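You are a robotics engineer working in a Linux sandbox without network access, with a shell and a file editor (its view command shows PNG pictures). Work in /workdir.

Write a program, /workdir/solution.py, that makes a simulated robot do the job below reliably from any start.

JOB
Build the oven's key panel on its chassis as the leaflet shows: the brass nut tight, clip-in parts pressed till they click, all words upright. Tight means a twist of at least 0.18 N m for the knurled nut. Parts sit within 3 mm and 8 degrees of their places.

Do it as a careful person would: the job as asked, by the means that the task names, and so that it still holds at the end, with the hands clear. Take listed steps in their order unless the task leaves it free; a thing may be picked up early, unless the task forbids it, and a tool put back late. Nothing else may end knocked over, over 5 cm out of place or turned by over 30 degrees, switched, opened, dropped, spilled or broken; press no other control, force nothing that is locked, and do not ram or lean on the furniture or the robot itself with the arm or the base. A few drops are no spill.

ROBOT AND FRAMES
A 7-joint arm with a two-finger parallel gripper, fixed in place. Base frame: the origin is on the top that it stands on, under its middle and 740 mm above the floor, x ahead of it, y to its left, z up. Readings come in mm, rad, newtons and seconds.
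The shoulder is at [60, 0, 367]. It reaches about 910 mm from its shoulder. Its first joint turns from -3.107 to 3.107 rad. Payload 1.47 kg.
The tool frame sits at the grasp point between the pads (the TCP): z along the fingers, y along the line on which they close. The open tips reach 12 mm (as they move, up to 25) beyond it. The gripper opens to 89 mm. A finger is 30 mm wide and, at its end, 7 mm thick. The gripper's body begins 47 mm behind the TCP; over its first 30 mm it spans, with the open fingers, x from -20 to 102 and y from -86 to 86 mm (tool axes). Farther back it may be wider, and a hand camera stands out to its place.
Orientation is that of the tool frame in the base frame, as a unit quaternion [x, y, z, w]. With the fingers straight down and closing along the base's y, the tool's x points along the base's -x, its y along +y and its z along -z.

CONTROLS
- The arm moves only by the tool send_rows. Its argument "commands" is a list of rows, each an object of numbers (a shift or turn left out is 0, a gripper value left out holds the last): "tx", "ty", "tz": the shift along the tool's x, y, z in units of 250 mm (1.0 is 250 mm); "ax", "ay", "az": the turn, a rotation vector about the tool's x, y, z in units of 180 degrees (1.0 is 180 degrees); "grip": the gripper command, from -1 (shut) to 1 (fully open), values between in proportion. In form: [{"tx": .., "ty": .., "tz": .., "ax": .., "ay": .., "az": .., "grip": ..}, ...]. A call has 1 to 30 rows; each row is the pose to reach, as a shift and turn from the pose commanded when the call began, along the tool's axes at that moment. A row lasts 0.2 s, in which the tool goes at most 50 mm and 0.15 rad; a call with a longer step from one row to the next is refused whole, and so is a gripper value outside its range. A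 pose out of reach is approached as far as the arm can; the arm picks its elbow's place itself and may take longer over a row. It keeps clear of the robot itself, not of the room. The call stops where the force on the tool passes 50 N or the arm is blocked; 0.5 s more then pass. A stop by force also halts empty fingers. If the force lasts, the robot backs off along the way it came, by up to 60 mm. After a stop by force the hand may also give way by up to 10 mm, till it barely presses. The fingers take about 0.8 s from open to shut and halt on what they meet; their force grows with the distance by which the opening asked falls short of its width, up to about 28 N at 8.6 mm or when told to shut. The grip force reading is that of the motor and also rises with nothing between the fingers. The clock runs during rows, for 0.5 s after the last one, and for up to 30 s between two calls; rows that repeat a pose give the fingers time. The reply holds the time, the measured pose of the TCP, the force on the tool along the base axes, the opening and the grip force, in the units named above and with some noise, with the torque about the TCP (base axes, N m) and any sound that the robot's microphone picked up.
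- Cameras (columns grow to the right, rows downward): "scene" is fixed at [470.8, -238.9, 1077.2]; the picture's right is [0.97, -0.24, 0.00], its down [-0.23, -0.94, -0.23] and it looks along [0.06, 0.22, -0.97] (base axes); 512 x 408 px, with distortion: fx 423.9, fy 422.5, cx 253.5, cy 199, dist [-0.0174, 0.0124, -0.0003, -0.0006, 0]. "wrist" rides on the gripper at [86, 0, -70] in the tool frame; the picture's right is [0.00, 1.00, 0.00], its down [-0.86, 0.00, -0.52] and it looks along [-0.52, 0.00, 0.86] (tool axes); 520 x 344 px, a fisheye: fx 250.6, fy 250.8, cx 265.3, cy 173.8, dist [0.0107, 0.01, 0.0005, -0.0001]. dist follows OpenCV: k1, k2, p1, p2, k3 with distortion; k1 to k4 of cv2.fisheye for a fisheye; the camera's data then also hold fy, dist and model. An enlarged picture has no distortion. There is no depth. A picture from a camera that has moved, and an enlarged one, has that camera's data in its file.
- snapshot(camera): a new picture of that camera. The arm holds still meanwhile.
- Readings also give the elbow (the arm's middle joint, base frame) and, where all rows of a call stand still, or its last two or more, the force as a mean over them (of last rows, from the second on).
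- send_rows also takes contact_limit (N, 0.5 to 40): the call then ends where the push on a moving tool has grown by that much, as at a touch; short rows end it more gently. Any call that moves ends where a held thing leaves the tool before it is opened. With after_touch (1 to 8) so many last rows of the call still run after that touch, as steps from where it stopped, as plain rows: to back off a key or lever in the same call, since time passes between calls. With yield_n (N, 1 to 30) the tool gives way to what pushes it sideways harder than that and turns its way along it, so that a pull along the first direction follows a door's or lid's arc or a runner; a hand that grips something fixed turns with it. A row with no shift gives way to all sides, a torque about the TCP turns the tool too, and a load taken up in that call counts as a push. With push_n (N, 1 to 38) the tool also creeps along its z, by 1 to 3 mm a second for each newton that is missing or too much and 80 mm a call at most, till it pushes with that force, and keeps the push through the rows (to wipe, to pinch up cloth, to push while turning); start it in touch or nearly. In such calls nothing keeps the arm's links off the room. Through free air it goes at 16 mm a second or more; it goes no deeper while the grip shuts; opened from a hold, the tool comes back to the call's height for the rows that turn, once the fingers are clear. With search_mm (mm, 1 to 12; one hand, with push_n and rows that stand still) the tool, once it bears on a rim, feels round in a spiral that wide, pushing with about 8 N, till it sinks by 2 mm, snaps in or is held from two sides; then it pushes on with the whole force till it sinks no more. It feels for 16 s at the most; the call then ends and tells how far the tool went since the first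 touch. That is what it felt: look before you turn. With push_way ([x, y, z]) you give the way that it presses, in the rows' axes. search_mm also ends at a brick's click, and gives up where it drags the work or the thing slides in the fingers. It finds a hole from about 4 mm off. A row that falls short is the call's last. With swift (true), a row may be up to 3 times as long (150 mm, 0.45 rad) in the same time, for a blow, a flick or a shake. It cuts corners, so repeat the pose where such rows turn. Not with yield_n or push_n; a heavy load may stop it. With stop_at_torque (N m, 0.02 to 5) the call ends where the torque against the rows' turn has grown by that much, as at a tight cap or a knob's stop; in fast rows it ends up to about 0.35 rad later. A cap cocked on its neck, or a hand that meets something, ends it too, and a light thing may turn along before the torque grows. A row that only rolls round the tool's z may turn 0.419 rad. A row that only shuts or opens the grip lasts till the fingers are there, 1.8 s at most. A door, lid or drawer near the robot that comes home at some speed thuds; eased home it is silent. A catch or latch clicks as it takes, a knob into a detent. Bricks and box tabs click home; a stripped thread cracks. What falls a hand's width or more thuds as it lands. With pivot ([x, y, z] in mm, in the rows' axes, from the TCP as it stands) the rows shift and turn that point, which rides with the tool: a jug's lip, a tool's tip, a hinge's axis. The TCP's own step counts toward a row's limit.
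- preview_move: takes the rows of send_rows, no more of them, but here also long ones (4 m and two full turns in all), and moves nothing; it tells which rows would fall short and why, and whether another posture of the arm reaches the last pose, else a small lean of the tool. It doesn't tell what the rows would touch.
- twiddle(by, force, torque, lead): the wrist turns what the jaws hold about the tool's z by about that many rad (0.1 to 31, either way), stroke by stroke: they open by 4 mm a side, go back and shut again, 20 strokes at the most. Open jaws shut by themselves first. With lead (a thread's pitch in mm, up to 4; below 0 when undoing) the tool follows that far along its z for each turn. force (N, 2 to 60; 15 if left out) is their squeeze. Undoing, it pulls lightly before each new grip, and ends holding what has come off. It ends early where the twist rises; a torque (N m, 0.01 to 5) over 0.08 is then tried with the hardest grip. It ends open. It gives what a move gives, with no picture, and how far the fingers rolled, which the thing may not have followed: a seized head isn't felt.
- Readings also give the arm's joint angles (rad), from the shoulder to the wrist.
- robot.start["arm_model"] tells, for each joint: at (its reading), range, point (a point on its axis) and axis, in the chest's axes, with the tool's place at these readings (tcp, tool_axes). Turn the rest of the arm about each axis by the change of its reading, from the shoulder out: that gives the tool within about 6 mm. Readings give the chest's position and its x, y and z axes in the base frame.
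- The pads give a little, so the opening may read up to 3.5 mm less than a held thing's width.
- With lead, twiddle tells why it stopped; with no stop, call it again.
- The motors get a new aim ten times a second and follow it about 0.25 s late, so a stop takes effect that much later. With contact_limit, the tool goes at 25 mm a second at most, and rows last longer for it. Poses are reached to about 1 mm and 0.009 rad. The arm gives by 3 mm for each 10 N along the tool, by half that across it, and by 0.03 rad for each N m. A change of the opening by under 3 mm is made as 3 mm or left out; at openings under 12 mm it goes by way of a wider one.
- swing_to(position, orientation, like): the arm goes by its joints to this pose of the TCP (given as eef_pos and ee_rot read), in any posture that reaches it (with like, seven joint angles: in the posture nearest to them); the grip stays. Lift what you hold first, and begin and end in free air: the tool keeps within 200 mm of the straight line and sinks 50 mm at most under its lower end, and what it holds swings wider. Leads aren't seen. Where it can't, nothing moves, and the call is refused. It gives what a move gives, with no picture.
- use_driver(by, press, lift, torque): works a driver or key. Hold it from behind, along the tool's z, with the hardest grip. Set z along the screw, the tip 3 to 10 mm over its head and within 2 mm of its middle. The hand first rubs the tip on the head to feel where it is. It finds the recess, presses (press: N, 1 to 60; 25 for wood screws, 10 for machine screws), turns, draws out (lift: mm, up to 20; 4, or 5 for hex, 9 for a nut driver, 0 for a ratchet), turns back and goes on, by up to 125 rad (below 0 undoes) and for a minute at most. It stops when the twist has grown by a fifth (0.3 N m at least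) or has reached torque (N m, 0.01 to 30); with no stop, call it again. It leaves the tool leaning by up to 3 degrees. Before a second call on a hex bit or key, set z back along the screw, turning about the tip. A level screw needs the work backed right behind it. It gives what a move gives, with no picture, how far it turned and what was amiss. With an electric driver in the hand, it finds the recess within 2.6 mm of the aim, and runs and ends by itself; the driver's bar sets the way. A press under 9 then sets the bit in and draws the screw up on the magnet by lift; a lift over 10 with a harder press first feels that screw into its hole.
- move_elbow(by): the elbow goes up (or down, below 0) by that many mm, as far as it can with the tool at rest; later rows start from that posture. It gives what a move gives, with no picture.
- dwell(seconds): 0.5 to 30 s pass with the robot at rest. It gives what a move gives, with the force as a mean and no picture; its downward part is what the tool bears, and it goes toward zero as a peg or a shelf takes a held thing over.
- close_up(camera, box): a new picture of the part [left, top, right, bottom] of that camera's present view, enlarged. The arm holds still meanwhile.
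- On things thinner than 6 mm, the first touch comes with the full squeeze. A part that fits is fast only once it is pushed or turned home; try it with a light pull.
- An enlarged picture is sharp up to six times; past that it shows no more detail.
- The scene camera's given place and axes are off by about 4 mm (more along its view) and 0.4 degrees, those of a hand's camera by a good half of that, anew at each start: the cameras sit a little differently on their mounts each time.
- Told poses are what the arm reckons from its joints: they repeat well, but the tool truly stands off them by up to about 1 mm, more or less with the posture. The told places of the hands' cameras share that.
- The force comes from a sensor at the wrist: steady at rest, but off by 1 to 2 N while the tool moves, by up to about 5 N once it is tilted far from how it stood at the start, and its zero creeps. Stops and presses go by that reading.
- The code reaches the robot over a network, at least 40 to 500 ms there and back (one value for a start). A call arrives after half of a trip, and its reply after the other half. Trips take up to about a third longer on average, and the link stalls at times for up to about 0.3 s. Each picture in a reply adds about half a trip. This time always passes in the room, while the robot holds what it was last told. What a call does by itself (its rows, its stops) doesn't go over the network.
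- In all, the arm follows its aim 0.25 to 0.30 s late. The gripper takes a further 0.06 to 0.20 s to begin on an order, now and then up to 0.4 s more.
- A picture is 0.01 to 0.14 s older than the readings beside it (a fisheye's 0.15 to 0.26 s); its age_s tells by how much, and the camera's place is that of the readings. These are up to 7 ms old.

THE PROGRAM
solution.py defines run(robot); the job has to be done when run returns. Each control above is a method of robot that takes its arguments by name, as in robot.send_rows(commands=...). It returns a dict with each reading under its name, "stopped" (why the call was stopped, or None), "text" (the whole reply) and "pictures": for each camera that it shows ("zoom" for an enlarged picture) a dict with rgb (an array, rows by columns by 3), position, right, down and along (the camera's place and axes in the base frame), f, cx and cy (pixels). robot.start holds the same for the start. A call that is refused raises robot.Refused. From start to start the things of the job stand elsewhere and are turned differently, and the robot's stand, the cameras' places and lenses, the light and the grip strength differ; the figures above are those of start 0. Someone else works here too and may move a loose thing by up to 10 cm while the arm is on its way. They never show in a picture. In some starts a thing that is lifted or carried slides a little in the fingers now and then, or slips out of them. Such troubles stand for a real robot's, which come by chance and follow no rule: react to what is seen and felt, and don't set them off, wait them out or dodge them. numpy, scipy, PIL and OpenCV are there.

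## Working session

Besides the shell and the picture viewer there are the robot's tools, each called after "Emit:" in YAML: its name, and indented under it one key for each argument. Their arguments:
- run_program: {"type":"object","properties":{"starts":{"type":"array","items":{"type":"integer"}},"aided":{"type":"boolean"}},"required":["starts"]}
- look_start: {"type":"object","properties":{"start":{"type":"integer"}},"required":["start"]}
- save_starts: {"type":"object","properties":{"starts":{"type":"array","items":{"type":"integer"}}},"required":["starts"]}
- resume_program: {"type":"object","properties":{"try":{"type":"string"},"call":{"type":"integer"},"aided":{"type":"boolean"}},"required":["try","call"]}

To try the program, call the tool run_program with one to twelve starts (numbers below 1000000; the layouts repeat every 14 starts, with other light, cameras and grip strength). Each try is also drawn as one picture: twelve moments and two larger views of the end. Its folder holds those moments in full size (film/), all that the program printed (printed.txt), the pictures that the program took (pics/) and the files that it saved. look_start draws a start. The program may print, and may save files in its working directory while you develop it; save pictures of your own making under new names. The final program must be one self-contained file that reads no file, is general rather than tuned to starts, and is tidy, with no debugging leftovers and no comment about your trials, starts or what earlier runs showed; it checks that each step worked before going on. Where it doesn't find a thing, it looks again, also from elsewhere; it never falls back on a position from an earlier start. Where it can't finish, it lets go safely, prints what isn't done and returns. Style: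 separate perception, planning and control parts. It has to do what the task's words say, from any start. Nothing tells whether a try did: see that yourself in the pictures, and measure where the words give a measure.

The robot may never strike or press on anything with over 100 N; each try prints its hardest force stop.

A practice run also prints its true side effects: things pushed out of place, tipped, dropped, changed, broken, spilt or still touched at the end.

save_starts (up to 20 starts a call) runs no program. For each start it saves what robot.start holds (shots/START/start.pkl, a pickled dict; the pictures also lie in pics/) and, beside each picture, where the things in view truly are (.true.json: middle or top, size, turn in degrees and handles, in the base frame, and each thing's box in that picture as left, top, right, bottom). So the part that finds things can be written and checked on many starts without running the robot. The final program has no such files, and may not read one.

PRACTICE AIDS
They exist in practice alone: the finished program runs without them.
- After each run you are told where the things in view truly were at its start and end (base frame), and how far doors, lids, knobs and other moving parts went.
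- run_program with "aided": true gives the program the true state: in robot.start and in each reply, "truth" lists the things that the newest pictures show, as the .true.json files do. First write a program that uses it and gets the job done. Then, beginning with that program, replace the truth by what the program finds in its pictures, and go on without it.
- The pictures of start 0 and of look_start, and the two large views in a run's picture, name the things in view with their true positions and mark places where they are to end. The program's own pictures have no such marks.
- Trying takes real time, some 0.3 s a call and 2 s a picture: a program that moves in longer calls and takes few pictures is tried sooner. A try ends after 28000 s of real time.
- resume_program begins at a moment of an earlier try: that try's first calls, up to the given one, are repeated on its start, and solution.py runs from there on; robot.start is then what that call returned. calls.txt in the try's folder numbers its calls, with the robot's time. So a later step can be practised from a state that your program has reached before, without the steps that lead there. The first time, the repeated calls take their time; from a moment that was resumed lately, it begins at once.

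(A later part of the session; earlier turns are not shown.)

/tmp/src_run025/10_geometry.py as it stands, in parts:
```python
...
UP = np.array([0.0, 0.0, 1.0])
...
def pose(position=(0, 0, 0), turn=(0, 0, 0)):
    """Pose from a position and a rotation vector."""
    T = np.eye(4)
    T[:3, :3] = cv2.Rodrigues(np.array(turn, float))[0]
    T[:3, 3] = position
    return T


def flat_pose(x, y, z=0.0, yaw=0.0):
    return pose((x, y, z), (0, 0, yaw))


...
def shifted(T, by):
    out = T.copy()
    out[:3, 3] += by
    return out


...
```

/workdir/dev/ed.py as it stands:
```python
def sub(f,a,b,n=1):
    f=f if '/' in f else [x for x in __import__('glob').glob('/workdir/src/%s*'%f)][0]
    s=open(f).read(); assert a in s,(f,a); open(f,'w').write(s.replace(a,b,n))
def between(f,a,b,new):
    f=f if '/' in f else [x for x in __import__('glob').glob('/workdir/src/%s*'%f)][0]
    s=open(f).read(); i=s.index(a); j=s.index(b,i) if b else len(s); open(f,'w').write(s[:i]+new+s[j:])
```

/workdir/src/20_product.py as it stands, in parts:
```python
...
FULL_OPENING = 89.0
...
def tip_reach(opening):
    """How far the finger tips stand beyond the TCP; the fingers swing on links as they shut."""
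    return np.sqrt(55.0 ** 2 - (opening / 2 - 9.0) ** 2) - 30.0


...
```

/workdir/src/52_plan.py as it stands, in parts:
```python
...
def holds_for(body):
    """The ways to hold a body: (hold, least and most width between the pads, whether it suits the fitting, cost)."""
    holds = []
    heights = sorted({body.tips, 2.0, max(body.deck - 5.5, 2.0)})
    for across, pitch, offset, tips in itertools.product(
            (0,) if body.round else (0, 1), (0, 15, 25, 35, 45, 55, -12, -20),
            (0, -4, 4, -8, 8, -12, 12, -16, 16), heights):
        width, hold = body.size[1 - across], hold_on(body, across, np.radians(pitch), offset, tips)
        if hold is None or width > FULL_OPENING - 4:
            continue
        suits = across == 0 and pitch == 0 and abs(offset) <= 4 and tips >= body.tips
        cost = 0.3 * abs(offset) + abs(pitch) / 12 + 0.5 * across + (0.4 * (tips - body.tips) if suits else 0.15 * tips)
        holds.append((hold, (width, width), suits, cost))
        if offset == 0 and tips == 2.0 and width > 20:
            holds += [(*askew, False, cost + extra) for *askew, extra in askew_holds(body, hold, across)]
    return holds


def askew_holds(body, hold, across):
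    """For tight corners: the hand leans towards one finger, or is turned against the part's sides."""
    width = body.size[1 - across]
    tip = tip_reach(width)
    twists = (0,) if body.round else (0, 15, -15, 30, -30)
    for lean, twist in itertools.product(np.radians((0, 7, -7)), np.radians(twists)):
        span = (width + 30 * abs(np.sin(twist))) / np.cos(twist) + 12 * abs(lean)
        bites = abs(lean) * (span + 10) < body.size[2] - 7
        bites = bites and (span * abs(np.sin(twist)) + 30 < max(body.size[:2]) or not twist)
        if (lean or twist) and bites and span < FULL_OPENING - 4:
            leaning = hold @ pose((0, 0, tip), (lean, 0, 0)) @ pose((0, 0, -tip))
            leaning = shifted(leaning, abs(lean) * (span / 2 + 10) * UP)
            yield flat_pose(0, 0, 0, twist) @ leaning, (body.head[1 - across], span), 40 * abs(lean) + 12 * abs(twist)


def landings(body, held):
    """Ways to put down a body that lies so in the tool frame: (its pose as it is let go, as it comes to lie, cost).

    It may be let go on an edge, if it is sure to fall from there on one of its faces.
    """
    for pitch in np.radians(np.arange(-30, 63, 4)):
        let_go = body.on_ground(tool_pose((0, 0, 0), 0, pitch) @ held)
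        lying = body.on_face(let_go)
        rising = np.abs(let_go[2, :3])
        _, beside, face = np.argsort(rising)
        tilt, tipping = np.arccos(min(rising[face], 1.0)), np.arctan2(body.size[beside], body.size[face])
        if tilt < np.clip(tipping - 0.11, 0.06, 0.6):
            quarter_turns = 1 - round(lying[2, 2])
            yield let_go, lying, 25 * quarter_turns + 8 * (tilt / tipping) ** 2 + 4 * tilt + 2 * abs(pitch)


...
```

```bash
cd /workdir && cat src/70_arm.py src/72_survey.py
```

```text
# =============================================================================
# Control: the arm
# =============================================================================

class Setback(Exception):
    """A step did not go as planned; it may be tried again."""


class Impasse(Exception):
    """The job can't be taken further."""


class Arm:
    """The robot's controls, with a record of the commanded pose that rows start from."""

    # How far the tool gives for each newton, along the axes outward from the robot, sideways and up.
    GIVE = np.array([[0.64, 0, 0.28], [0, 0.6, 0], [0.28, 0, 0.53]])

    def __init__(self, robot):
        self.robot, self.reading = robot, robot.start
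        self.kinematics = Kinematics(robot.start)
        self.aim = self.tool
        self.lens = View(robot.start["pictures"]["wrist"])
        self.mount = inverse(self.tool) @ self.lens.told
        self.correction = np.eye(4)
        self.tare = np.zeros(3)
        self.heard = []    # sounds since this was last cleared
        self.pops = 0      # how often a clip was heard to come open

    @property
    def tool(self):
        return pose(self.reading["eef_pos"], Rotation.from_quat(self.reading["ee_rot"]).as_rotvec())

    @property
    def opening(self):
        return self.reading["opening"]

    @property
    def joints(self):
        return np.array(self.reading["joint angles"])

    @property
    def force(self):
        return np.array(self.reading["wrist_force"]) - self.tare

    def call(self, control, **arguments):
        try:
            reply = getattr(self.robot, control)(**arguments)
        except self.robot.Refused as refusal:
            raise Setback(f"{control} was refused: {refusal}") from None
        if "eef_pos" in reply:
            self.reading = reply
        sounds = re.findall(r"\w+", " ".join(re.findall(r"heard: (.*)", reply["text"])))
        self.heard += sounds
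        self.pops += sounds.count("pop")
        return reply

    def poses(self, goals, step):
        """Poses that lead in short straight steps from the commanded one through the goals."""
        for here, goal in zip((self.aim, *goals), goals):
            change = inverse(here) @ goal
            shift, turn = change[:3, 3], turn_of(change)
            count = int(max(1, np.ceil(np.linalg.norm(shift) / step), np.ceil(np.linalg.norm(turn) / 0.14)))
            yield from (here @ pose(shift * k / count, turn * k / count) for k in range(1, count + 1))

    def row(self, goal, opening):
        change = inverse(self.aim) @ goal
        values = np.r_[change[:3, 3] / 250, turn_of(change) / np.pi]
        row = dict(zip(("tx", "ty", "tz", "ax", "ay", "az"), values.tolist()))
        return row if opening is None else dict(row, grip=float(np.clip(2 * opening / FULL_OPENING - 1, -1, 1)))

    def move(self, *goals, opening=None, step=45.0, hold=0, **options):
        """Go through the goals, or stay, while the jaws go to an opening; returns whether the tool got there."""
        poses = list(self.poses(goals or (self.aim,), step))
        poses += poses[-1:] * hold
        for first in range(0, len(poses), 30):
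            some = poses[first:first + 30]
            reply = self.call("send_rows", commands=[self.row(goal, opening) for goal in some], **options)
            if reply["stopped"] or "out of reach" in reply["text"]:
                self.aim = self.tool
                return False
            self.aim = some[-1]
        return True

    def feel(self, goal):
        """Go slowly towards a pose; returns whether the tool touched something on the way."""
        self.tare = np.array(self.reading["wrist_force"])
        return not self.move(goal, step=2.0, contact_limit=4)

    def press(self, force):
        """Bear straight down on what the tool touches with about this force, and with none sideways."""
        x, y = self.tool[:2, 3] - self.kinematics.points[0, :2]
        axes = flat_pose(0, 0, 0, np.arctan2(y, x))[:3, :3]
        self.move(shifted(self.aim, axes @ self.GIVE @ axes.T @ (self.force - force * UP)), step=1.6, hold=1)

    def swing(self, joints):
        """Go by the joints, in a straight line; in shorter legs or by rows where the robot refuses the whole way."""
        for _ in range(12):
            start = self.joints
            whole = np.abs(joints - start).max()
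            shares = [1.0] + [share for share in (0.5, 0.25, 0.7, 0.35, 0.12) if whole > 0.4]
            gone = next((share for share in shares if self.leg(start + share * (joints - start))), None)
            if gone is None:
                gone = min(0.4 / whole, 1.0)
                tools = self.kinematics.forward(np.linspace(start, start + gone * (joints - start), 6))[0]
                if not self.move(*tools[1:], step=25):
                    break
            if gone == 1.0:
                return
        raise Setback("the arm found no way there")

    def leg(self, joints):
        """One swing; returns False where the robot refuses it."""
        goal = self.kinematics.forward(joints[None])[0][0]
        try:
            reply = self.call("swing_to", position=goal[:3, 3].tolist(), like=joints.tolist(),
                              orientation=Rotation.from_matrix(goal[:3, :3]).as_quat().tolist())
        except Setback:
            return False
        self.aim = self.tool if reply["stopped"] else goal
        if reply["stopped"]:
            raise Setback(f"the arm was stopped on its way: {reply['stopped']}")
        return True

    def camera_at(self, position, yaw, pitch):
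        """The tool pose that puts the hand camera at a place; the angles are in degrees."""
        turn = tool_pose((0, 0, 0), np.radians(yaw), np.radians(pitch))
        return shifted(turn, np.array(position) - apply(turn, self.mount[:3, 3]))

    def camera_on(self, point, distance, yaw, pitch):
        """The tool pose that aims the hand camera at a point."""
        along = (self.camera_at(point, yaw, pitch) @ self.mount)[:3, 2]
        return self.camera_at(point - distance * along, yaw, pitch)

    def rest(self):
        self.call("dwell", seconds=0.5)

    def look(self, points=None):
        """A picture from the hand camera: the whole view, or an enlargement that holds these points."""
        if points is None:
            picture = self.call("snapshot", camera="wrist")["pictures"]["wrist"]
        else:
            pixels = self.lens.pixels(apply(inverse(self.tool @ self.mount @ self.correction), points))
            middle, half = (pixels.max(0) + pixels.min(0)) / 2, np.maximum(np.ptp(pixels, axis=0) / 2, 40)
            middle = np.clip(middle, 20, self.lens.size - 20)
            box = np.r_[np.maximum(middle - half, 0), np.minimum(middle + half, self.lens.size - 1)]
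            reply = self.call("close_up", camera="wrist", box=[int(value) for value in np.round(box)])
            picture = reply["pictures"]["zoom"]
        return View(picture, self.correction, [(finger_shape(self.opening), self.tool)])


class Surveyor:
    """Moves the hand camera about and keeps the scene up to date."""

    # The table is looked over in strips: the camera's x, the hand's pitch in degrees, and the strip's first and last x.
    STRIPS = ((330, 0, 60, 340), (420, 15, 270, 550), (640, 15, 480, 760), (800, 20, 690, 970))

    def __init__(self, arm, parts):
        self.arm, self.parts = arm, parts
        self.scene = self.planner = None
        self.last_seen = {}    # poses of the parts before they were looked for anew

    @property
    def wanted(self):
        return [part for part in self.parts if not self.scene or part not in self.scene.fitted]

    def travel(self, joints, held=None, hold=None):
        """Swing to joint angles by a way that is clear of all that is known."""
        load = apply(inverse(hold), held.body.skin()) if held else ()
        way = self.planner.route(self.arm.joints, joints, self.arm.opening, self.scene.things(held), load)
        if way is None:
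            raise Setback("no clear way was found")
        for stop in way:
            self.arm.swing(stop)

    def approach(self, tool, held=None, hold=None):
        """Swing to the standoff of a tool pose."""
        (joints,), (posture,) = self.planner.reachable([tool])
        if posture < 0:
            raise Setback("the place is out of reach")
        self.travel(joints, held, hold)

    def go(self, tool):
        """Take the empty hand to a pose and let it settle; returns whether it can get there."""
        joints, within = self.arm.kinematics.solve(tool)
        cramped = self.planner and self.planner.arm_room(joints, self.arm.opening, self.scene.things())[0] < 8
        if not within[0] or cramped:
            return False
        self.travel(joints[0]) if self.planner else self.arm.swing(joints[0])
        self.arm.rest()
        return True

    def find_bench(self):
        """Find the chassis from high above, calibrate the hand camera on it, and find the two sheets behind it."""
        arm = self.arm
        arm.move(shifted(arm.aim, 80 * UP), opening=FULL_OPENING)
        for x, y in ((600, -20), (560, 180), (560, -220), (700, 0)):
            if self.go(arm.camera_at((x, y, 480), 0, 12)):
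                overview = arm.look()
                chassis = find_chassis(CHASSIS, overview)
                if chassis.score * chassis.seen > 0.35:
                    break
        else:
            raise Impasse("the chassis was not found")
        self.scene = Scene(chassis.pose, table_colour(overview, chassis.pose), table_edge(overview, chassis.pose),
                           [(ROBOT_STAND, np.eye(4))])
        self.planner = Planner(arm.kinematics, self.scene)
        results = [self.calibrate()]
        while results[-1][1].score < 0.65 and len(results) < 3:
            results.append(self.calibrate(25 * len(results)))
        arm.correction, fit = max(results, key=lambda result: result[1].score)
        self.scene.chassis = fit.pose
        self.scene.fixtures += self.find_sheets()

    def calibrate(self, turn=0):
        """The hand camera's correction and the fit of the chassis, from close views on several sides of it."""
        chassis, views = self.scene.chassis, []
        for yaw, y in ((90, 50), (150, 0), (0, 90), (-90, -60), (0, -90)):
            if self.go(chassis @ tool_pose((0, y, 90), np.radians(yaw - turn))):
                corners = [(x, np.clip(y + by, -135, 135), 0) for x in (-50, 50) for by in (-70, 70)]
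                views.append(self.arm.look(apply(chassis, corners)))
        if len(views) < 2:
            raise Impasse("the chassis can't be seen from close by")
        return fit_mount(CHASSIS, views, levelled(fit_mount(CHASSIS, views, chassis)[1].pose))

    def find_sheets(self):
        """The shape and the pose of each sheet; they are looked at from further places while one is in doubt."""
        chassis, best = self.scene.chassis, {}
        for x in (100, -60, 230):
            if self.go(self.arm.camera_at(apply(chassis, (x, 60, 425)), np.degrees(yaw_of(chassis)) + 90, 35)):
                view = self.arm.look()
                for sheet in SHEETS:
                    new = find_sheet(sheet, view, chassis)
                    best[sheet[0]] = max(best.get(sheet[0], new), new, key=lambda fit: fit.score)
                if all(fit.score > 0.62 for fit in best.values()):
                    break
        return [(shape, fit.pose) for shape, fit in best.items()]

    def scan(self, region, parts):
        """Sightings of parts that stand in a region (x0, y0, x1, y1) of the table."""
        x0, y0, x1, y1 = region
        view = self.arm.look(np.array([(x, y, 0) for x in (x0, x1) for y in (y0, y1)]))
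        covers = [(CHASSIS, self.scene.chassis)] + self.scene.fixtures
        return find_parts(view, parts, self.scene, covers, (x0 - 40, y0 - 40, x1 + 40, y1 + 40))

    def survey(self, asides=(0, 90, -90)):
        """Look the whole table over for the parts that are not fitted; again from the sides while one is in doubt."""
        wanted, y, sightings = self.wanted, self.scene.chassis[1, 3], []
        self.arm.move(opening=FULL_OPENING)
        for aside in asides:
            for camera_x, pitch, x0, x1 in self.STRIPS:
                if self.go(self.arm.camera_at((camera_x, y + aside, 450), 0, pitch)):
                    sightings += self.scan((x0, y - 270, x1, y + 30), wanted)
                    sightings += self.scan((x0, y - 10, x1, y + 290), wanted)
            found = assign(sightings)
            if all(part in found and found[part].sure for part in wanted):
                break
        self.last_seen.update(self.scene.loose)
        self.scene.loose = {part: sighting.pose for part, sighting in found.items()}
        return found

    def scan_round(self, part, point):
        """A sighting of a part that stands on the table not far from a point, or None."""
        x, y, _ = point
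        if not self.go(self.arm.camera_at((np.clip(x + 60, 330, 800), y, 420), 0, 18 if x > 300 else 0)):
            return None
        known = [Sighting(other, place, 0.6, True)
                 for other, place in self.scene.loose.items() if other.body is part.body]
        return assign(known + self.scan((x - 130, y - 130, x + 130, y + 130), [part, *self.scene.loose])).get(part)

    def hunt(self, part, point, reach=60):
        """A sighting of a part that lies any way round near a point, from views on up to four sides, or None."""
        point, margin, views = np.r_[point[:2], 18.0], 0.3 * max(part.body.size), []
        for side in (-90, 0, 90, 180):
            for pitch, turn in itertools.product((-6, 10, 24, 45), (0, 25, -25)):
                if self.go(self.arm.camera_on(point, 215, side + turn, pitch)):
                    views.append(self.arm.look(point + grid(72 + margin, 12)))
                    break
        if len(views) < 2:
            return None
        sighting = find_fallen(part, views, point, reach + margin, self.scene)
        centre = apply(sighting.pose, part.body.centre)
        off_centre = np.linalg.norm((centre - point)[:2]) > (55 if sighting.quality > 0.7 else 25)
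        if reach > 25 and sighting.quality > 0.25 and off_centre:
            return self.hunt(part, centre, 25) or sighting
        return sighting

    def searches(self, part, last, fallen):
        """Ever wider looks for a part: round its last place, all over the table, and on the chassis."""
        standing = lambda sighting: sighting if sighting and sighting.sure else None
        if last is not None:
            if not fallen:
                yield standing(self.scan_round(part, last[:3, 3]))
            yield self.hunt(part, last[:3, 3])
        seen = self.survey((0, 90)).get(part)
        if seen:
            yield self.hunt(part, seen.pose[:3, 3], 25) if fallen or not seen.sure else seen
        around = [] if last is None else [last[:3, 3] + 100 * heading(turn) for turn in np.arange(6) * np.pi / 3]
        for point in around + [apply(self.scene.chassis, (0, y, 0)) for y in (-85, 0, 85)]:
            yield self.hunt(part, point)

    def look_for(self, part, fallen):
        """Find a part again that is not where it was; returns whether its print was read."""
        last = self.last_seen[part] = self.scene.loose.pop(part, self.last_seen.get(part))
        best = None
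        self.arm.move(opening=FULL_OPENING)
        for sighting in self.searches(part, last, fallen):
            best = sighting if sighting and (not best or sighting.quality > best.quality) else best
            if best and best.quality > 0.5:
                break
        if not best or best.quality < 0.33:
            raise Impasse(f"the {part.name} was not found")
        # The nut's two ends look alike: it is taken to lie the way round that it was left.
        other_way = part.joint == "thread" and last is not None and last[:3, 2] @ best.pose[:3, 2] < -0.5
        self.scene.loose[part] = best.pose @ part.body.flip if other_way else best.pose
        return best.legible
```

```bash
cd /workdir && cat src/74_fit.py; cat dev/t47.py dev/t48.py
```

```text
class Fitter:
    """Takes one part to its place."""

    NEAR = 27.0     # how far short of a grasp the hand stops for a look
    HOVER = 9.0     # how far above its guides a part is held for a look
    TRUST = (0.3, 1.0, 0.0)    # in that look: little along the camera's slant, fully across it
    TRIES = 24      # how often a part may be taken, set down or sought
    # Where a part is tried, in mm from its place, while it stands on the rim of its guides.
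    SIDESTEPS = ((0, 0), (1.3, 0), (-1.3, 0), (0, 1.1), (0, -1.1), (2.6, 0), (-2.6, 0), (0, 2.4), (0, -2.4))

    def __init__(self, arm, surveyor):
        self.arm, self.surveyor, self.scene, self.planner = arm, surveyor, surveyor.scene, surveyor.planner
        self.grasp = None        # of the part in the hand
        self.as_taken = None     # its place and a view of it as the jaws shut
        self.doubt = None        # "moved", "fallen" or "blocked", where the part has to be looked into
        self.read = False        # its print was read when it was last looked for
        self.tight = False       # the nut has taken its torque
        self.failed = []         # tool poses of the grasps that were tried on it in vain
        self.pops = arm.pops     # those that have been seen to
        self.spare = 0.8         # the least room that the fingers must have round it

    def persist(self, part, step, tries):
        """Repeat a step, starting over after a setback, till it says that it is done; returns whether it did."""
        for _ in range(tries):
            try:
                if step(self, part):
                    return True
            except Setback as setback:
                print(f"{part.name}: {setback}")
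                if self.grasp and not self.holds():
                    self.release(part, self.arm.tool @ inverse(self.grasp.hold), "fallen")
                self.withdraw(part)
        if self.holds():
            self.give_up(part)
        return False

    def fit(self, part):
        if not self.persist(part, Fitter.advance, self.TRIES):
            raise Impasse(f"the {part.name} could not be fitted")
        if not self.persist(part, Fitter.secure, 4):
            raise Impasse(f"a clip at the {part.name} does not hold")

    def advance(self, part):
        """Do the next thing that a part needs; returns whether it is fitted."""
        if self.grasp:
            self.set_down(part)
        elif self.doubt == "blocked":
            self.make_room(part)
        elif self.doubt or part not in self.scene.loose:
            self.look_for(part)
        elif self.scene.in_guides(part) and (part.joint != "thread" or self.tight):
            self.finish(part)
        elif self.take(part) and self.grasp.direct:
            self.insert(part, self.line_up(part))
        return part in self.scene.fitted

    def put_aside(self, part):
        """Do the next thing that takes a part to a free spot; returns whether it is there."""
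        if self.doubt:
            self.look_for(part)
        elif self.grasp or self.take(part):
            self.set_down(part)
            return True
        return False

    def look_for(self, part):
        self.read, self.doubt = self.surveyor.look_for(part, self.doubt in ("fallen", "blocked")), None

    def make_room(self, part):
        """Where a part can't be got at: see what stands round it now and move that aside, or do with less room."""
        scene, place = self.scene, self.scene.loose[part]
        self.surveyor.survey()
        scene.loose[part], self.doubt = place, "fallen"
        for other in scene.neighbours(part, 35):
            if Fitter(self.arm, self.surveyor).persist(other, Fitter.put_aside, 4):
                return
        self.spare = max(self.spare - 0.65, -0.5)

    def holds(self):
        return self.grasp is not None and self.grasp.widths[0] - 4 < self.arm.opening < self.grasp.widths[1] + 1.5

    def check_hold(self):
        if not self.holds():
            raise Setback("it slipped out of the fingers")

    def release(self, part, place, doubt=None):
        """Note that a part is out of the hand, and about where."""
        self.grasp, self.scene.loose[part], self.doubt, self.read = None, place, doubt, False

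    def withdraw(self, part):
        """Take a low hand straight up, or back along the fingers where that has more room."""
        arm, things = self.arm, self.scene.things(part)
        if arm.tool[2, 3] < 125:
            ways = (shifted(arm.aim, STANDOFF * UP), backed(arm.aim, STANDOFF))
            arm.move(max(ways, key=lambda tool: self.planner.hand_room(tool, arm.opening, things, (0,))), step=20)

    def give_up(self, part):
        """Free the hand: on a free spot if it can, or else on what is under it."""
        try:
            self.set_down(part)
        except Setback:
            self.arm.feel(shifted(self.arm.aim, (12 - self.arm.tool[2, 3]) * UP))
            self.arm.move(opening=min(self.arm.opening + RELEASE, FULL_OPENING))

    def sight(self, part):
        """A close look at a part that stands on the table; where it is another of its build, the two trade places."""
        scene, guess = self.scene, self.scene.loose[part]
        view = self.arm.look(apply(guess, part.body.corners(14)))
        kin = [part] + [other for other in self.surveyor.wanted if other.body is part.body and other is not part]
        sighting = sight_standing(kin, view, guess, scene.table, scene.things(part))
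        if sighting.quality < 0.3:
            self.doubt = "moved"
            raise Setback("it is not where it was seen")
        if not (sighting.legible or self.read):
            self.doubt = "fallen"
            raise Setback("its print can't be read")
        if sighting.part is not part:
            scene.loose[part] = scene.loose.get(sighting.part, guess)
        scene.loose[sighting.part] = sighting.pose
        return sighting.part is part

    def take(self, part):
        """Pick a part up; returns False where a close look shows that it has to be reached in another way."""
        arm, biases = self.arm, [(tool, 6.0) for tool in self.failed]
        grasp = planned = self.planner.grasp(part, arm.joints, biases, self.spare)
        if planned is None:
            self.doubt = "blocked"
            raise Setback("no way to take it was found")
        self.failed.append(planned.tool)
        if planned.opening < arm.opening - 3:
            arm.move(opening=planned.opening)
        self.surveyor.travel(planned.joints)
        arm.move(backed(planned.tool, self.NEAR), opening=planned.opening, hold=2)
        if stands(planned.place):
            biases.append((planned.tool, -4.0))
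            grasp = self.sight(part) and self.planner.grasp(part, arm.joints, biases, self.spare)
        taken = bool(grasp) and angle_between(planned.tool, grasp.tool) < 0.3
        if taken:
            self.close_on(part, grasp)
        else:
            arm.move(backed(planned.tool, STANDOFF), step=25)
        self.failed.pop()
        return taken

    def close_on(self, part, grasp):
        """Go the last stretch to a grasp, shut the jaws and lift the part a little."""
        arm = self.arm
        if arm.move(backed(grasp.tool, self.NEAR - 2), grasp.tool, opening=grasp.opening, step=5, contact_limit=5):
            arm.move(opening=0)
            self.grasp = grasp
        if not self.holds():
            arm.move(opening=grasp.opening)
            doubts = ("blocked", None if stands(grasp.place) else "fallen", "fallen")
            self.release(part, grasp.place, doubts[len(self.failed) % 3])
            raise Setback("the jaws did not get it")
        del self.scene.loose[part]
        if stands(grasp.place):
            grasp.hold = settled(inverse(grasp.place) @ arm.tool)
        if grasp.direct:
            place = arm.tool @ inverse(grasp.hold)
            self.as_taken = (place, arm.look(apply(place, part.body.corners(8))))
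        arm.move(shifted(arm.aim, 15 * UP), step=8)
        self.check_hold()

    def carry(self, part, goal):
        """Take the held part to a pose: low, so that it would not fall far, or failing that by a swing."""
        arm, hold = self.arm, self.grasp.hold
        for _ in range(2):
            path = self.planner.carry(part, self.grasp, arm.joints, arm.aim @ inverse(hold), goal)
            arrived = path is not None and arm.move(path[0], *path[:-1], path[-2], path[-1], hold=2)
            if path is not None and not self.holds():
                stop = np.argmin(np.linalg.norm(path[:, :3, 3] - arm.tool[:3, 3], axis=1))
                self.release(part, path[max(stop - 2, 0)] @ inverse(hold), "fallen")
            self.check_hold()
            if arrived:
                return
            self.withdraw(part)
            self.check_hold()
        self.surveyor.approach(backed(goal @ hold, -CARRY_HEIGHT), part, hold)
        arm.move(goal @ hold, step=20, hold=2)
        self.check_hold()

    def set_down(self, part):
        """Put the held part on a free spot of the table, upright or a quarter turn nearer to that."""
        arm, grasp, blocked = self.arm, self.grasp, []
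        while True:
            spot = self.planner.rest_spot(part, grasp, arm.joints, arm.aim @ inverse(grasp.hold), blocked)
            if spot is None:
                raise Setback("no free spot was found to set it down")
            let_go, lying = (spot @ place for place in grasp.landing)
            self.carry(part, shifted(let_go, CARRY_HEIGHT * UP))
            arm.feel(shifted(let_go @ grasp.hold, -8 * UP))
            self.check_hold()
            if self.height(let_go) < 13:
                arm.move(opening=grasp.parting)
                self.release(part, lying, None if stands(grasp.place) else "fallen")
                arm.move(backed(arm.aim, STANDOFF), step=25)
                return
            blocked.append(spot[:3, 3])
            arm.move(shifted(arm.aim, 15 * UP))

    def line_up(self, part):
        """Hold a part over its place, see that it sits in the fingers as it did, and return where its home is."""
        arm, scene, seat = self.arm, self.scene, self.scene.seat(part)
        self.carry(part, shifted(seat, (part.body.entry + self.HOVER) * UP))
        held = arm.tool @ inverse(self.grasp.hold)
        view = arm.look(np.r_[apply(held, part.body.corners(8)), apply(seat, part.body.corners(22))])
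        if has_slid(part.body, *self.as_taken, view):
            raise Setback("it slid in the fingers")
        fit = refine(scene.assembly(), [view], scene.chassis, (0.7, 0.7, 0.1, 0.001, 0.001, 0.001),
                     [(part.body.solid, held)])
        offset = (inverse(seat) @ fit.pose @ inverse(scene.chassis) @ seat)[:3, 3]
        return seat @ pose(np.clip(offset * self.TRUST, -1.0, 1.0))

    def height(self, home):
        """How far the held part is above its home, if it has not slid."""
        return (self.arm.tool @ inverse(self.grasp.hold))[2, 3] - home[2, 3]

    def enter(self, part, home):
        """Lower the held part into its guides with a light push."""
        arm, body = self.arm, part.body
        for x, y in self.SIDESTEPS:
            tool = home @ flat_pose(x, y) @ self.grasp.hold
            arm.move(shifted(tool, (body.entry + 4) * UP), step=5)
            arm.feel(shifted(tool, -3 * UP))
            for _ in range(16):
                before = self.height(home)
                self.check_hold()
                arm.press(7)
                if self.height(home) < body.guided:
                    return
                if before - self.height(home) < 0.5:
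                    break
            arm.press(0)
        raise Setback("it did not go into its guides")

    def click(self, forces):
        """Press harder step by step; returns whether the clip was heard."""
        for force in forces:
            if "snap" not in self.arm.heard:
                self.arm.press(force)
        return "snap" in self.arm.heard

    def let_go(self, part, home):
        arm, tool = self.arm, home @ self.grasp.hold
        arm.press(2)
        arm.move(opening=self.grasp.widths[0] + RELEASE)
        self.release(part, home, "fallen")
        arm.move(shifted(arm.aim, 10 * UP), shifted(tool, 45 * UP), step=15, hold=1)

    def prodding(self, part):
        """The tool pose with the shut finger tips on a part that is home."""
        height, turn = part.body.prod
        frame = self.scene.chassis @ flat_pose(*part.seat, turn)
        return frame @ outward(frame) @ tool_pose((0, 0, height + tip_reach(0)), 0.0)

    def prod(self, part):
        """Press a part that stands in its guides with the shut finger tips, till it clicks or is felt to be home."""
        arm, tool = self.arm, self.prodding(part)
        arm.heard.clear()
        arm.move(shifted(tool, 45 * UP), shifted(tool, 16 * UP), opening=0, step=12)
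        arm.feel(shifted(tool, -4 * UP))
        arm.press(15)
        clicked = self.click((27, 38, 38))
        arm.press(4)
        level = arm.tool[2, 3] - tool[2, 3]
        arm.move(shifted(tool, 45 * UP), step=15)
        if not clicked and abs(level) > 1.8:
            raise Setback("it did not click")

    def screw(self, part, home):
        """Run the nut down its thread and tighten it."""
        arm, tool = self.arm, home @ self.grasp.hold
        for _ in range(3):
            if arm.force[2] < 3.5:
                arm.press(7)
        start = self.height(home)
        arm.press(2)
        if start < 3:
            self.grasp.hold, self.grasp.landing = part.body.flip @ self.grasp.hold, (part.body.flip, part.body.flip)
            raise Setback("it does not take the thread this way up")
        turned, tight = 0.0, False
        for _ in range(6):
            reply = arm.call("twiddle", by=19.0, force=15, torque=NUT_TORQUE, lead=THREAD_PITCH)
            turned += reply["fingers rolled"]
            arm.aim, tight = arm.tool, "torque" in (reply["stopped"] or "")
            height = start - THREAD_PITCH * turned / (2 * np.pi)
            if tight:
                break
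            arm.move(tool_pose(tool[:3, 3] + (max(height, 0) + 0.5) * UP, yaw_of(arm.tool)))
        if tight and height > 2.5:
            arm.call("twiddle", by=-min(turned + 7, 31), force=40, lead=-THREAD_PITCH)
            arm.aim = arm.tool
            raise Setback("it bound on the thread")
        self.release(part, home, "fallen")
        arm.move(shifted(arm.aim, 45 * UP), step=15, hold=1)
        if not tight:
            raise Setback("it did not come tight")
        self.tight = True

    def insert(self, part, home):
        self.arm.heard.clear()
        self.enter(part, home)
        if part.joint == "thread":
            self.screw(part, home)
        else:
            clicked = part.joint == "rest" or self.click((14, 19, 23, 23))
            self.let_go(part, home)
            if not clicked:
                self.prod(part)
        self.confirm(part)

    def confirm(self, part):
        """See that a part that was let go is on its place."""
        scene, seat = self.scene, self.scene.seat(part)
        view = self.arm.look(apply(seat, part.body.corners(16)))
        fit = refine(part.body.shape, [view], seat, (0.7, 0.7, 0.3, 0.005, 0.005, 0.01), scene.things(part))
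        if fit.score < 0.36 or np.linalg.norm((fit.pose - seat)[:3, 3]) > 2.5:
            raise Setback("it is not seen on its place")
        scene.mark_fitted(part)
        self.arm.move(shifted(self.arm.aim, 30 * UP))

    def finish(self, part):
        """Make sure of a part that was found in its guides."""
        if part.joint == "clip":
            self.doubt = "fallen"
            self.surveyor.approach(self.prodding(part))
            self.prod(part)
            self.withdraw(part)
        self.scene.mark_fitted(part)

    def secure(self, part):
        """Where a clip came open, press the part and those round it home again; returns whether all is shut."""
        pops = self.arm.pops
        for other in self.scene.fitted * (pops > self.pops):
            tool, near = self.prodding(other), np.linalg.norm(np.subtract(other.seat, part.seat)) < 45
            if near and other.joint == "clip" and self.planner.hand_room(tool, 0, self.scene.things(other), (0,)) > 0:
                self.surveyor.approach(tool)
                self.prod(other)
        self.pops = pops
        return self.arm.pops == pops


def run(robot):
    arm = Arm(robot)
    surveyor = Surveyor(arm, leaflet_steps())
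    try:
        surveyor.find_bench()
        surveyor.survey()
        for part in surveyor.wanted:
            Fitter(arm, surveyor).fit(part)
    except (Setback, Impasse) as reason:
        print(f"Stopped: {reason}")
    arm.move(shifted(arm.aim, max(200 - arm.tool[2, 3], 5) * UP))
    left = [part.name for part in surveyor.wanted]
    print("Not done: " + ", ".join(left) if left else "The key panel is built.")
import sys
A=sys.argv[1:]; sys.argv=sys.argv[:1]; __name__='x'
exec(open('/workdir/dev/t25.py').read())
parts,sc,kin,pl=world('/workdir/runs/028_start24'); P={p.name:p for p in parts}; j=kin.solve(tool_pose((500,0,250),0))[0][0]
sc.fixtures=sc.fixtures[:1]
for name in A[0].split(','):
    part=P[name]
    for r in eval(A[1]):
        row=''
        for yaw in ([0] if part.body.round else range(0,180,10)):
            sc.loose={part:flat_pose(60+r,0,0,np.radians(yaw))}; g=pl.grasp(part,j)
            row+='  . ' if g is None else '%3d '%g.cost
        print('%-14s %d %s'%(name,r,row),flush=True)
import sys
A=sys.argv[1:]; sys.argv=sys.argv[:1]; __name__='x'
exec(open('/workdir/dev/t25.py').read())
RUNS=sorted(glob.glob('/workdir/runs/025_*'))
LEFT=('beeper','board','spring','frame','cover','OPEN')
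def layout(seed):
    rng=np.random.default_rng(seed); parts,sc,kin,pl=world(RUNS[seed%len(RUNS)]); flip=seed%5==4
    C=flat_pose(rng.choice([450,500,550]),rng.choice([-13,37,87,137] if flip else [13,63,113,13,63,113,-87,-187]),24,np.pi*flip); M=C@inverse(levelled(sc.chassis))
    sc.chassis=C; sc.fixtures=sc.fixtures[:1]+[(s,M@T) for s,T in sc.fixtures[1:]]; sc.loose={}
    if flip: sc.fixtures[2]=(sc.fixtures[2][0],C@flat_pose(272,273,-24)@SHEET_LEAN)
    for p in sorted(parts,key=lambda p:-p.body.size[0]*p.body.size[1]):
        for k in range(5000):
            side=(-1 if any(n in p.name for n in LEFT) else 1)*(1 if rng.random()<0.8 else -1)
            x=side*(75+315*rng.random()**1.1); y=rng.uniform(-205,230)
            T=flat_pose(*apply(C,(x,y,0))[:2],0,rng.uniform(-np.pi,np.pi)); pts=apply(T,p.body.skin())
            if np.hypot(T[0,3]-60,T[1,3])>836 or sc.from_edge(pts).min()<8 or (pts[:,0].min()<119 and -160<T[1,3]<250): continue
            if CHASSIS.gap(apply(inverse(C),pts)).min()<0.5 or min(s.gap(apply(inverse(U),pts)).min() for s,U in sc.fixtures[1:])<30: continue
            if any(o.body.solid.gap(apply(inverse(U),pts)).min()<20 for o,U in sc.loose.items()): continue
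            sc.loose[p]=T; break
    return parts,sc,kin,pl
def describe(sc,p,T):
    pts=apply(T,p.body.skin())
    return '%s at %s r %.0f yaw %.0f (to radial %.0f) chassis %.0f sheets %.0f stand %.0f'%(p.name,T[:2,3].round(),np.hypot(T[0,3]-60,T[1,3]),np.degrees(yaw_of(T)),np.degrees(wrap(yaw_of(T)-np.arctan2(T[1,3],T[0,3]-60),np.pi)),CHASSIS.gap(apply(inverse(sc.chassis),pts)).min(),min(s.gap(apply(inverse(U),pts)).min() for s,U in sc.fixtures[1:]),ROBOT_STAND.gap(pts).min())
if A:
  for seed in eval(A[0]):
    parts,sc,kin,pl=layout(seed); j=kin.solve(tool_pose((500,0,250),0))[0][0]; out=[]
    for part in parts:
        T=sc.loose[part]; t=time.time(); g=pl.grasp(part,j); t=time.time()-t
        if g is None:
            keep=dict(sc.loose); how='FAIL'
            for o in sc.neighbours(part,35): del sc.loose[o]
            for spare in (0.8,0.15,-0.5):
                if pl.grasp(part,j,(),spare): how='room %.2f'%spare; break
            sc.loose=keep; out.append('%s %s %.0fs'%(how,describe(sc,part,T),t))
        elif len(A)>1:
            msg=[]; job(pl,part,j,msg); s=' '.join(msg)
            if 'NO' in s or 'LOOP' in s: out.append(describe(sc,part,T)+s)
        sc.loose.pop(part,None); sc.fitted.append(part)
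    print(seed,'flip' if sc.chassis[0,0]<0 else '',sc.chassis[:2,3],*['\n     '+o for o in out],flush=True)
```

```bash
cd /workdir && export OMP_NUM_THREADS=1; time python3 dev/t47.py 'key frame,blue cap,START key,switch board,display board,OPEN key,scale ring,knurled nut' '(740,770,800,820,835)'; cat dev/t25.py; grep -c FAIL v/t48a.txt v/t48b.txt; grep -h 'FAIL\|room' v/t48a.txt v/t48b.txt
```

```text
key frame      740  12  12  12  12  12  12  12  15  15  15  15  15  12  12  12  12  12  12 
key frame      770  12  12  12  12  12  14  16  18  20   .  20  18  16  14  12  12  12  12 
key frame      800  13  13  13  13  15  19  20  22   .   .   .  22  20  19  15  13  13  13 
key frame      820  13  14  16  18  21  22   .   .   .   .   .   .   .  22  21  18  16  14 
key frame      835  18  18  20   .   .   .   .   .   .   .   .   .   .   .   .   .  20  18 
blue cap       740  12  12  12  12  12  12  12  12  12  12  12  12  12  12  12  12  12  12 
blue cap       770  12  12  12  12  12  13  13  13  13  13  13  13  13  13  12  12  12  12 
blue cap       800  12  13  13  13  15  16  14  14  14  13  14  14  14  16  15  13  13  13 
blue cap       820  13  13  16  17   .   .  17  16  14  14  14  16  17   .   .  17  16  13 
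blue cap       835  17  17  19   .   .   .   .   .  17   .  17   .   .   .   .   .  19  17 
START key      740  12  12  12  12  12  12  12  12  12  12  12  12  12  12  12  12  12  12 
START key      770  12  12  12  12  12  13  13  13  13  13  13  13  13  13  12  12  12  12 
START key      800  12  13  13  13  15  16  14  14  14  13  14  14  14  16  15  13  13  13 
START key      820  13  13  16  17  22  23  17  16  14  14  14  16  17  23  22  17  16  13 
START key      835  17  17  19  22   .   .   .  20  17  17  17  20   .   .   .  22  19  17 
switch board   740  12  12  12  12  12  12  12  12  12  12  12  12  12  12  12  12  12  12 
switch board   770  12  12  12  12  12  13  13  13  13  13  13  13  13  13  12  12  12  12 
switch board   800  15  15  16  18  17  17  18  18  17  15  17  18  18  17  17  18  16  15 
switch board   820  21  19  18  17  21  21  19  18  21   .  21  18  19  21  21  17  18  19 
switch board   835   .   .  21  22   .   .   .  23   .   .   .  23   .   .   .  22  21   . 
display board  740  12  12  12  12  12  12  12  12  12  12  12  12  12  12  12  12  12  12 
display board  770  12  12  12  12  12  13  13  13  13  13  13  13  13  13  12  12  12  12 
display board  800  14  15  16  18  17  17  18  18  18  15  18  18  18  17  17  18  16  15 
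display board  820  21  18  18  17  21  21  19  18  21  21  21  18  19  21  21  17  18  18 
display board  835   .  22  20  22   .   .   .   .   .   .   .   .   .   .   .  22  20  22 
OPEN key       740  12  12  12  12  12  12  12  12  12  12  12  12  12  12  12  12  12  12 
OPEN key       770  12  12  12  12  12  13  13  13  13  13  13  13  13  13  12  12  12  12 
OPEN key       800  12  12  13  13  15  16  14  14  14  14  14  14  14  16  15  13  13  12 
OPEN key       820  13  13  16  16  19  21  18  16  15  14  15  16  18  21  19  17  16  13 
OPEN key       835  17  17  18  22   .   .   .  21  18  19  18  21   .   .   .  22  18  17 
scale ring     740  12 
scale ring     770  12 
scale ring     800  13 
scale ring     820  13 
scale ring     835   . 
knurled nut    740  12 
knurled nut    770  12 
knurled nut    800  13 
knurled nut    820  13 
knurled nut    835   . 
exec(open('/workdir/dev/lib.py').read())
import time
def world(run,k=0):
    parts=leaflet_steps(); P={p.name:p for p in parts}
    d=pickle.load(open('%s/state%d.pkl'%(run,k),'rb')); kin=Kinematics(d['start'])
    sc=Scene(d['chassis'],d['table'],-224.0,list(zip([ROBOT_STAND]+[s[0] for s in SHEETS],d['fix'])),{P[k]:T for k,T in d['loose'].items()},[P[k] for k in d['fitted']])
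    return parts,sc,kin,Planner(kin,sc)
def do_carry(pl,part,g,goal,msg):
    t=time.time(); start=shifted(g.place,15*UP); j=pl.kinematics.follow((start@g.hold)[None],g.joints[None])[0][0]
    path=pl.carry(part,g,j,start,goal)
    if path is None:
        msg.append('second'); start=backed(start@g.hold,75)@inverse(g.hold); j=pl.kinematics.follow((start@g.hold)[None],g.joints[None])[0][0]
        path=pl.carry(part,g,j,start,goal)
    if path is None: msg.append('NO PATH %.1fs'%(time.time()-t)); return pl.reachable([goal@g.hold])[0][0]
    A=pl.kinematics.trace(path,j)
    msg.append('%d rows %.0fmm top %.0f q2 %.1f q4 %.1f %.1fs'%(len(path),np.linalg.norm(np.diff(path[:,:2,3],axis=0),axis=1).sum(),(path@inverse(g.hold))[:,2,3].max(),A[-1,2],A[-1,4],time.time()-t))
    return A[-1]
def job(pl,part,j,msg):
    sc=pl.scene
    for _ in range(5):
        t=time.time(); g=pl.grasp(part,j)
        if g is None: msg.append('NO GRASP'); return j
        msg.append('| %s c%.1f p%.0f %.1fs'%('D' if g.direct else 'I',g.cost,np.degrees(np.arcsin(g.tool[2,0])),time.time()-t)); sc.loose.pop(part)
        if g.direct: return do_carry(pl,part,g,shifted(sc.seat(part),(part.body.entry+9)*UP),msg)
        t=time.time(); st=shifted(g.place,15*UP); spot=pl.rest_spot(part,g,pl.kinematics.follow((st@g.hold)[None],g.joints[None])[0][0],st,[])
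        if spot is None: msg.append('NO SPOT'); return j
        msg.append('spot %.1fs p%.0f'%(time.time()-t,np.degrees(np.arcsin((g.landing[0]@g.hold)[2,0]))))
        j=do_carry(pl,part,g,shifted(spot@g.landing[0],30*UP),msg); sc.loose[part]=spot@g.landing[1]
    msg.append('LOOP'); return j
if __name__=='__main__':
  for run in sorted(glob.glob('/workdir/runs/'+sys.argv[1])):
    parts,sc,kin,pl=world(run); j=kin.solve(tool_pose((500,0,250),0))[0][0]; print(run[-7:])
    for part in parts:
        if part not in sc.loose: continue
        msg=[]; at=sc.loose[part][:2,3].round(); j=job(pl,part,j,msg); sc.loose.pop(part,None); sc.fitted.append(part)
        s=' '.join(msg)
        if len(sys.argv)>2 or 'NO' in s or 'LOOP' in s or 'second' in s: print('  ',part.name,at,s,flush=True)
v/t48a.txt:8
v/t48b.txt:16
     FAIL black cap at [885. -63.] r 828 yaw -56 (to radial -52) chassis 256 sheets 251 stand 735 0s
     FAIL purple cap at [139.  89.] r 119 yaw 46 (to radial -3) chassis 229 sheets 201 stand 17 1s
     FAIL purple cap at [885.  14.] r 825 yaw 44 (to radial 43) chassis 253 sheets 149 stand 734 0s
     FAIL blue cap at [879. 159.] r 834 yaw 125 (to radial -66) chassis 298 sheets 46 stand 728 0s
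     FAIL key frame at [885.  70.] r 828 yaw -126 (to radial 49) chassis 266 sheets 200 stand 696 1s
     FAIL key frame at [ 869. -162.] r 825 yaw -130 (to radial 61) chassis 198 sheets 192 stand 681 1s
     FAIL white cap at [ 875. -101.] r 821 yaw 121 (to radial -52) chassis 294 sheets 200 stand 724 0s
     FAIL blue cap at [885.  -7.] r 825 yaw -38 (to radial -37) chassis 256 sheets 88 stand 734 0s
     room 0.15 purple cap at [150.  53.] r 105 yaw 41 (to radial 11) chassis 268 sheets 274 stand 28 1s
     FAIL white cap at [ 869. -118.] r 818 yaw 34 (to radial 42) chassis 237 sheets 187 stand 718 0s
     FAIL key frame at [863.   6.] r 803 yaw -72 (to radial -72) chassis 202 sheets 229 stand 683 1s
     FAIL switch board at [886. -87.] r 830 yaw 138 (to radial -36) chassis 284 sheets 55 stand 704 1s
     FAIL key frame at [ 875. -178.] r 834 yaw -152 (to radial 40) chassis 203 sheets 280 stand 685 1s
     FAIL key frame at [160.  -8.] r 100 yaw -78 (to radial -74) chassis 184 sheets 339 stand 12 2s 
     FAIL blue cap at [132. 163.] r 178 yaw 42 (to radial -24) chassis 236 sheets 224 stand 32 1s
     FAIL key frame at [859.   5.] r 799 yaw -104 (to radial 76) chassis 201 sheets 87 stand 682 1s
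     FAIL orange cap at [824. 290.] r 817 yaw -19 (to radial -40) chassis 294 sheets 53 stand 677 0s
     FAIL START key at [143. -49.] r 97 yaw 44 (to radial 74) chassis 224 sheets 70 stand 16 2s
     FAIL switch board at [889. -57.] r 831 yaw -54 (to radial -50) chassis 229 sheets 97 stand 710 1s
     FAIL scale ring at [865. 209.] r 832 yaw 18 (to radial 4) chassis 223 sheets 80 stand 704 1s 
     FAIL key frame at [878.  35.] r 819 yaw 121 (to radial -62) chassis 211 sheets 201 stand 691 1s
     FAIL switch board at [168.  43.] r 116 yaw -126 (to radial 32) chassis 292 sheets 53 stand 18 2s 
     FAIL scale ring at [889.  15.] r 829 yaw -95 (to radial 84) chassis 254 sheets 57 stand 728 1s 
     FAIL START key at [ 873. -131.] r 823 yaw -145 (to radial 44) chassis 235 sheets 210 stand 716 1s
     FAIL display board at [ 864. -128.] r 814 yaw -61 (to radial -51) chassis 222 sheets 34 stand 696 1s
real	2m40.751s
user	2m40.095s
sys	0m0.600s
```

```bash
cd /workdir && cp -r src /tmp/src_before_reach && cat dev/ed.py && python3 - <<'EOF'
exec(open('dev/ed.py').read())
sub('52','''(0, 15, 25, 35, 45, 55, -12, -20)''','''(0, 15, 25, 35, 45, 55, 63, -12, -20)''')
sub('52','''        if offset == 0 and tips == 2.0 and width > 20:
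''','''        if offset == 0 and tips == 2.0:
''')
between('52','def askew_holds','def landings','''def askew_holds(body, hold, across):
    """For tight corners and the edge of the reach: the hand leans towards one finger, or is turned against the sides."""
    width, length = body.size[1 - across], body.size[across]
    tip = tip_reach(width)
    twists = (0,) if body.round else (0, 15, -15, 30, -30, 45, -45)
    for lean, twist in itertools.product(np.radians((0, 7, -7)), np.radians(twists)):
        sine, cosine = abs(np.sin(twist)), np.cos(twist)
        span = min((width + 30 * sine) / cosine, width * cosine + length * sine) + 12 * abs(lean)
        bites = abs(lean) * (span + 10) < body.size[2] - 7 and (width > 20 or not lean)
        bites = bites and (span * sine + 30 < length or np.hypot(width, length) < 37 or not twist)
        if (lean or twist) and bites and span < FULL_OPENING - 4:
            leaning = hold @ pose((0, 0, tip), (lean, 0, 0)) @ pose((0, 0, -tip))
            leaning = shifted(leaning, abs(lean) * (span / 2 + 10) * UP)
            yield flat_pose(0, 0, 0, twist) @ leaning, (min(body.head), span), 40 * abs(lean) + 12 * abs(twist)


''')
EOF
grep -n "def landings" -B6 src/52_plan.py | head -20; cat dev/lib.py | head -20
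```

```text
def sub(f,a,b,n=1):
    f=f if '/' in f else [x for x in __import__('glob').glob('/workdir/src/%s*'%f)][0]
    s=open(f).read(); assert a in s,(f,a); open(f,'w').write(s.replace(a,b,n))
def between(f,a,b,new):
    f=f if '/' in f else [x for x in __import__('glob').glob('/workdir/src/%s*'%f)][0]
    s=open(f).read(); i=s.index(a); j=s.index(b,i) if b else len(s); open(f,'w').write(s[:i]+new+s[j:])
123-        if (lean or twist) and bites and span < FULL_OPENING - 4:
124-            leaning = hold @ pose((0, 0, tip), (lean, 0, 0)) @ pose((0, 0, -tip))
125-            leaning = shifted(leaning, abs(lean) * (span / 2 + 10) * UP)
126-            yield flat_pose(0, 0, 0, twist) @ leaning, (min(body.head), span), 40 * abs(lean) + 12 * abs(twist)
127-
128-
129:def landings(body, held):
import glob,pickle,sys
for f in sorted(glob.glob('/workdir/src/*.py')): exec(compile(open(f).read(),f,'exec'))
np.set_printoptions(precision=2,suppress=True,linewidth=170)
sys.path.insert(0,'/workdir')
from mont import mont
def load(run):
    L=pickle.load(open(glob.glob('/workdir/runs/%s*/log.pkl'%run)[0],'rb'))
    for e in L:
        if 'png' in e['pic']: e['pic']['rgb']=cv2.imdecode(e['pic'].pop('png'),1)
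    return L
def draw(view,edges,in_cam,scale=1,trust=None,im=None):
    if im is None: im=cv2.resize(view.rgb[:,:,::-1].astype('u1'),None,fx=scale,fy=scale,interpolation=cv2.INTER_CUBIC)
    m,s,n=view.edge_pixels(edges,in_cam)
    for k,(a,b) in enumerate(zip(m-s*.6,m+s*.6)):
        if np.abs(a).max()>5000: continue
        c=(0,255,0) if edges.outline[k] else (255,255,0)
        if trust is not None and trust[k]<0.3: c=(0,0,255)
        cv2.line(im,tuple(int(x) for x in ((a+.5)*scale-.5)*16),tuple(int(x) for x in ((b+.5)*scale-.5)*16),c,1,cv2.LINE_AA,4)
    return im
def bundle(views,build,x0,sig,incam,rounds=((14,8),(10,4),(6,2),(4,1.2),(3,1.0),(3,1.0)),hide=None):
```

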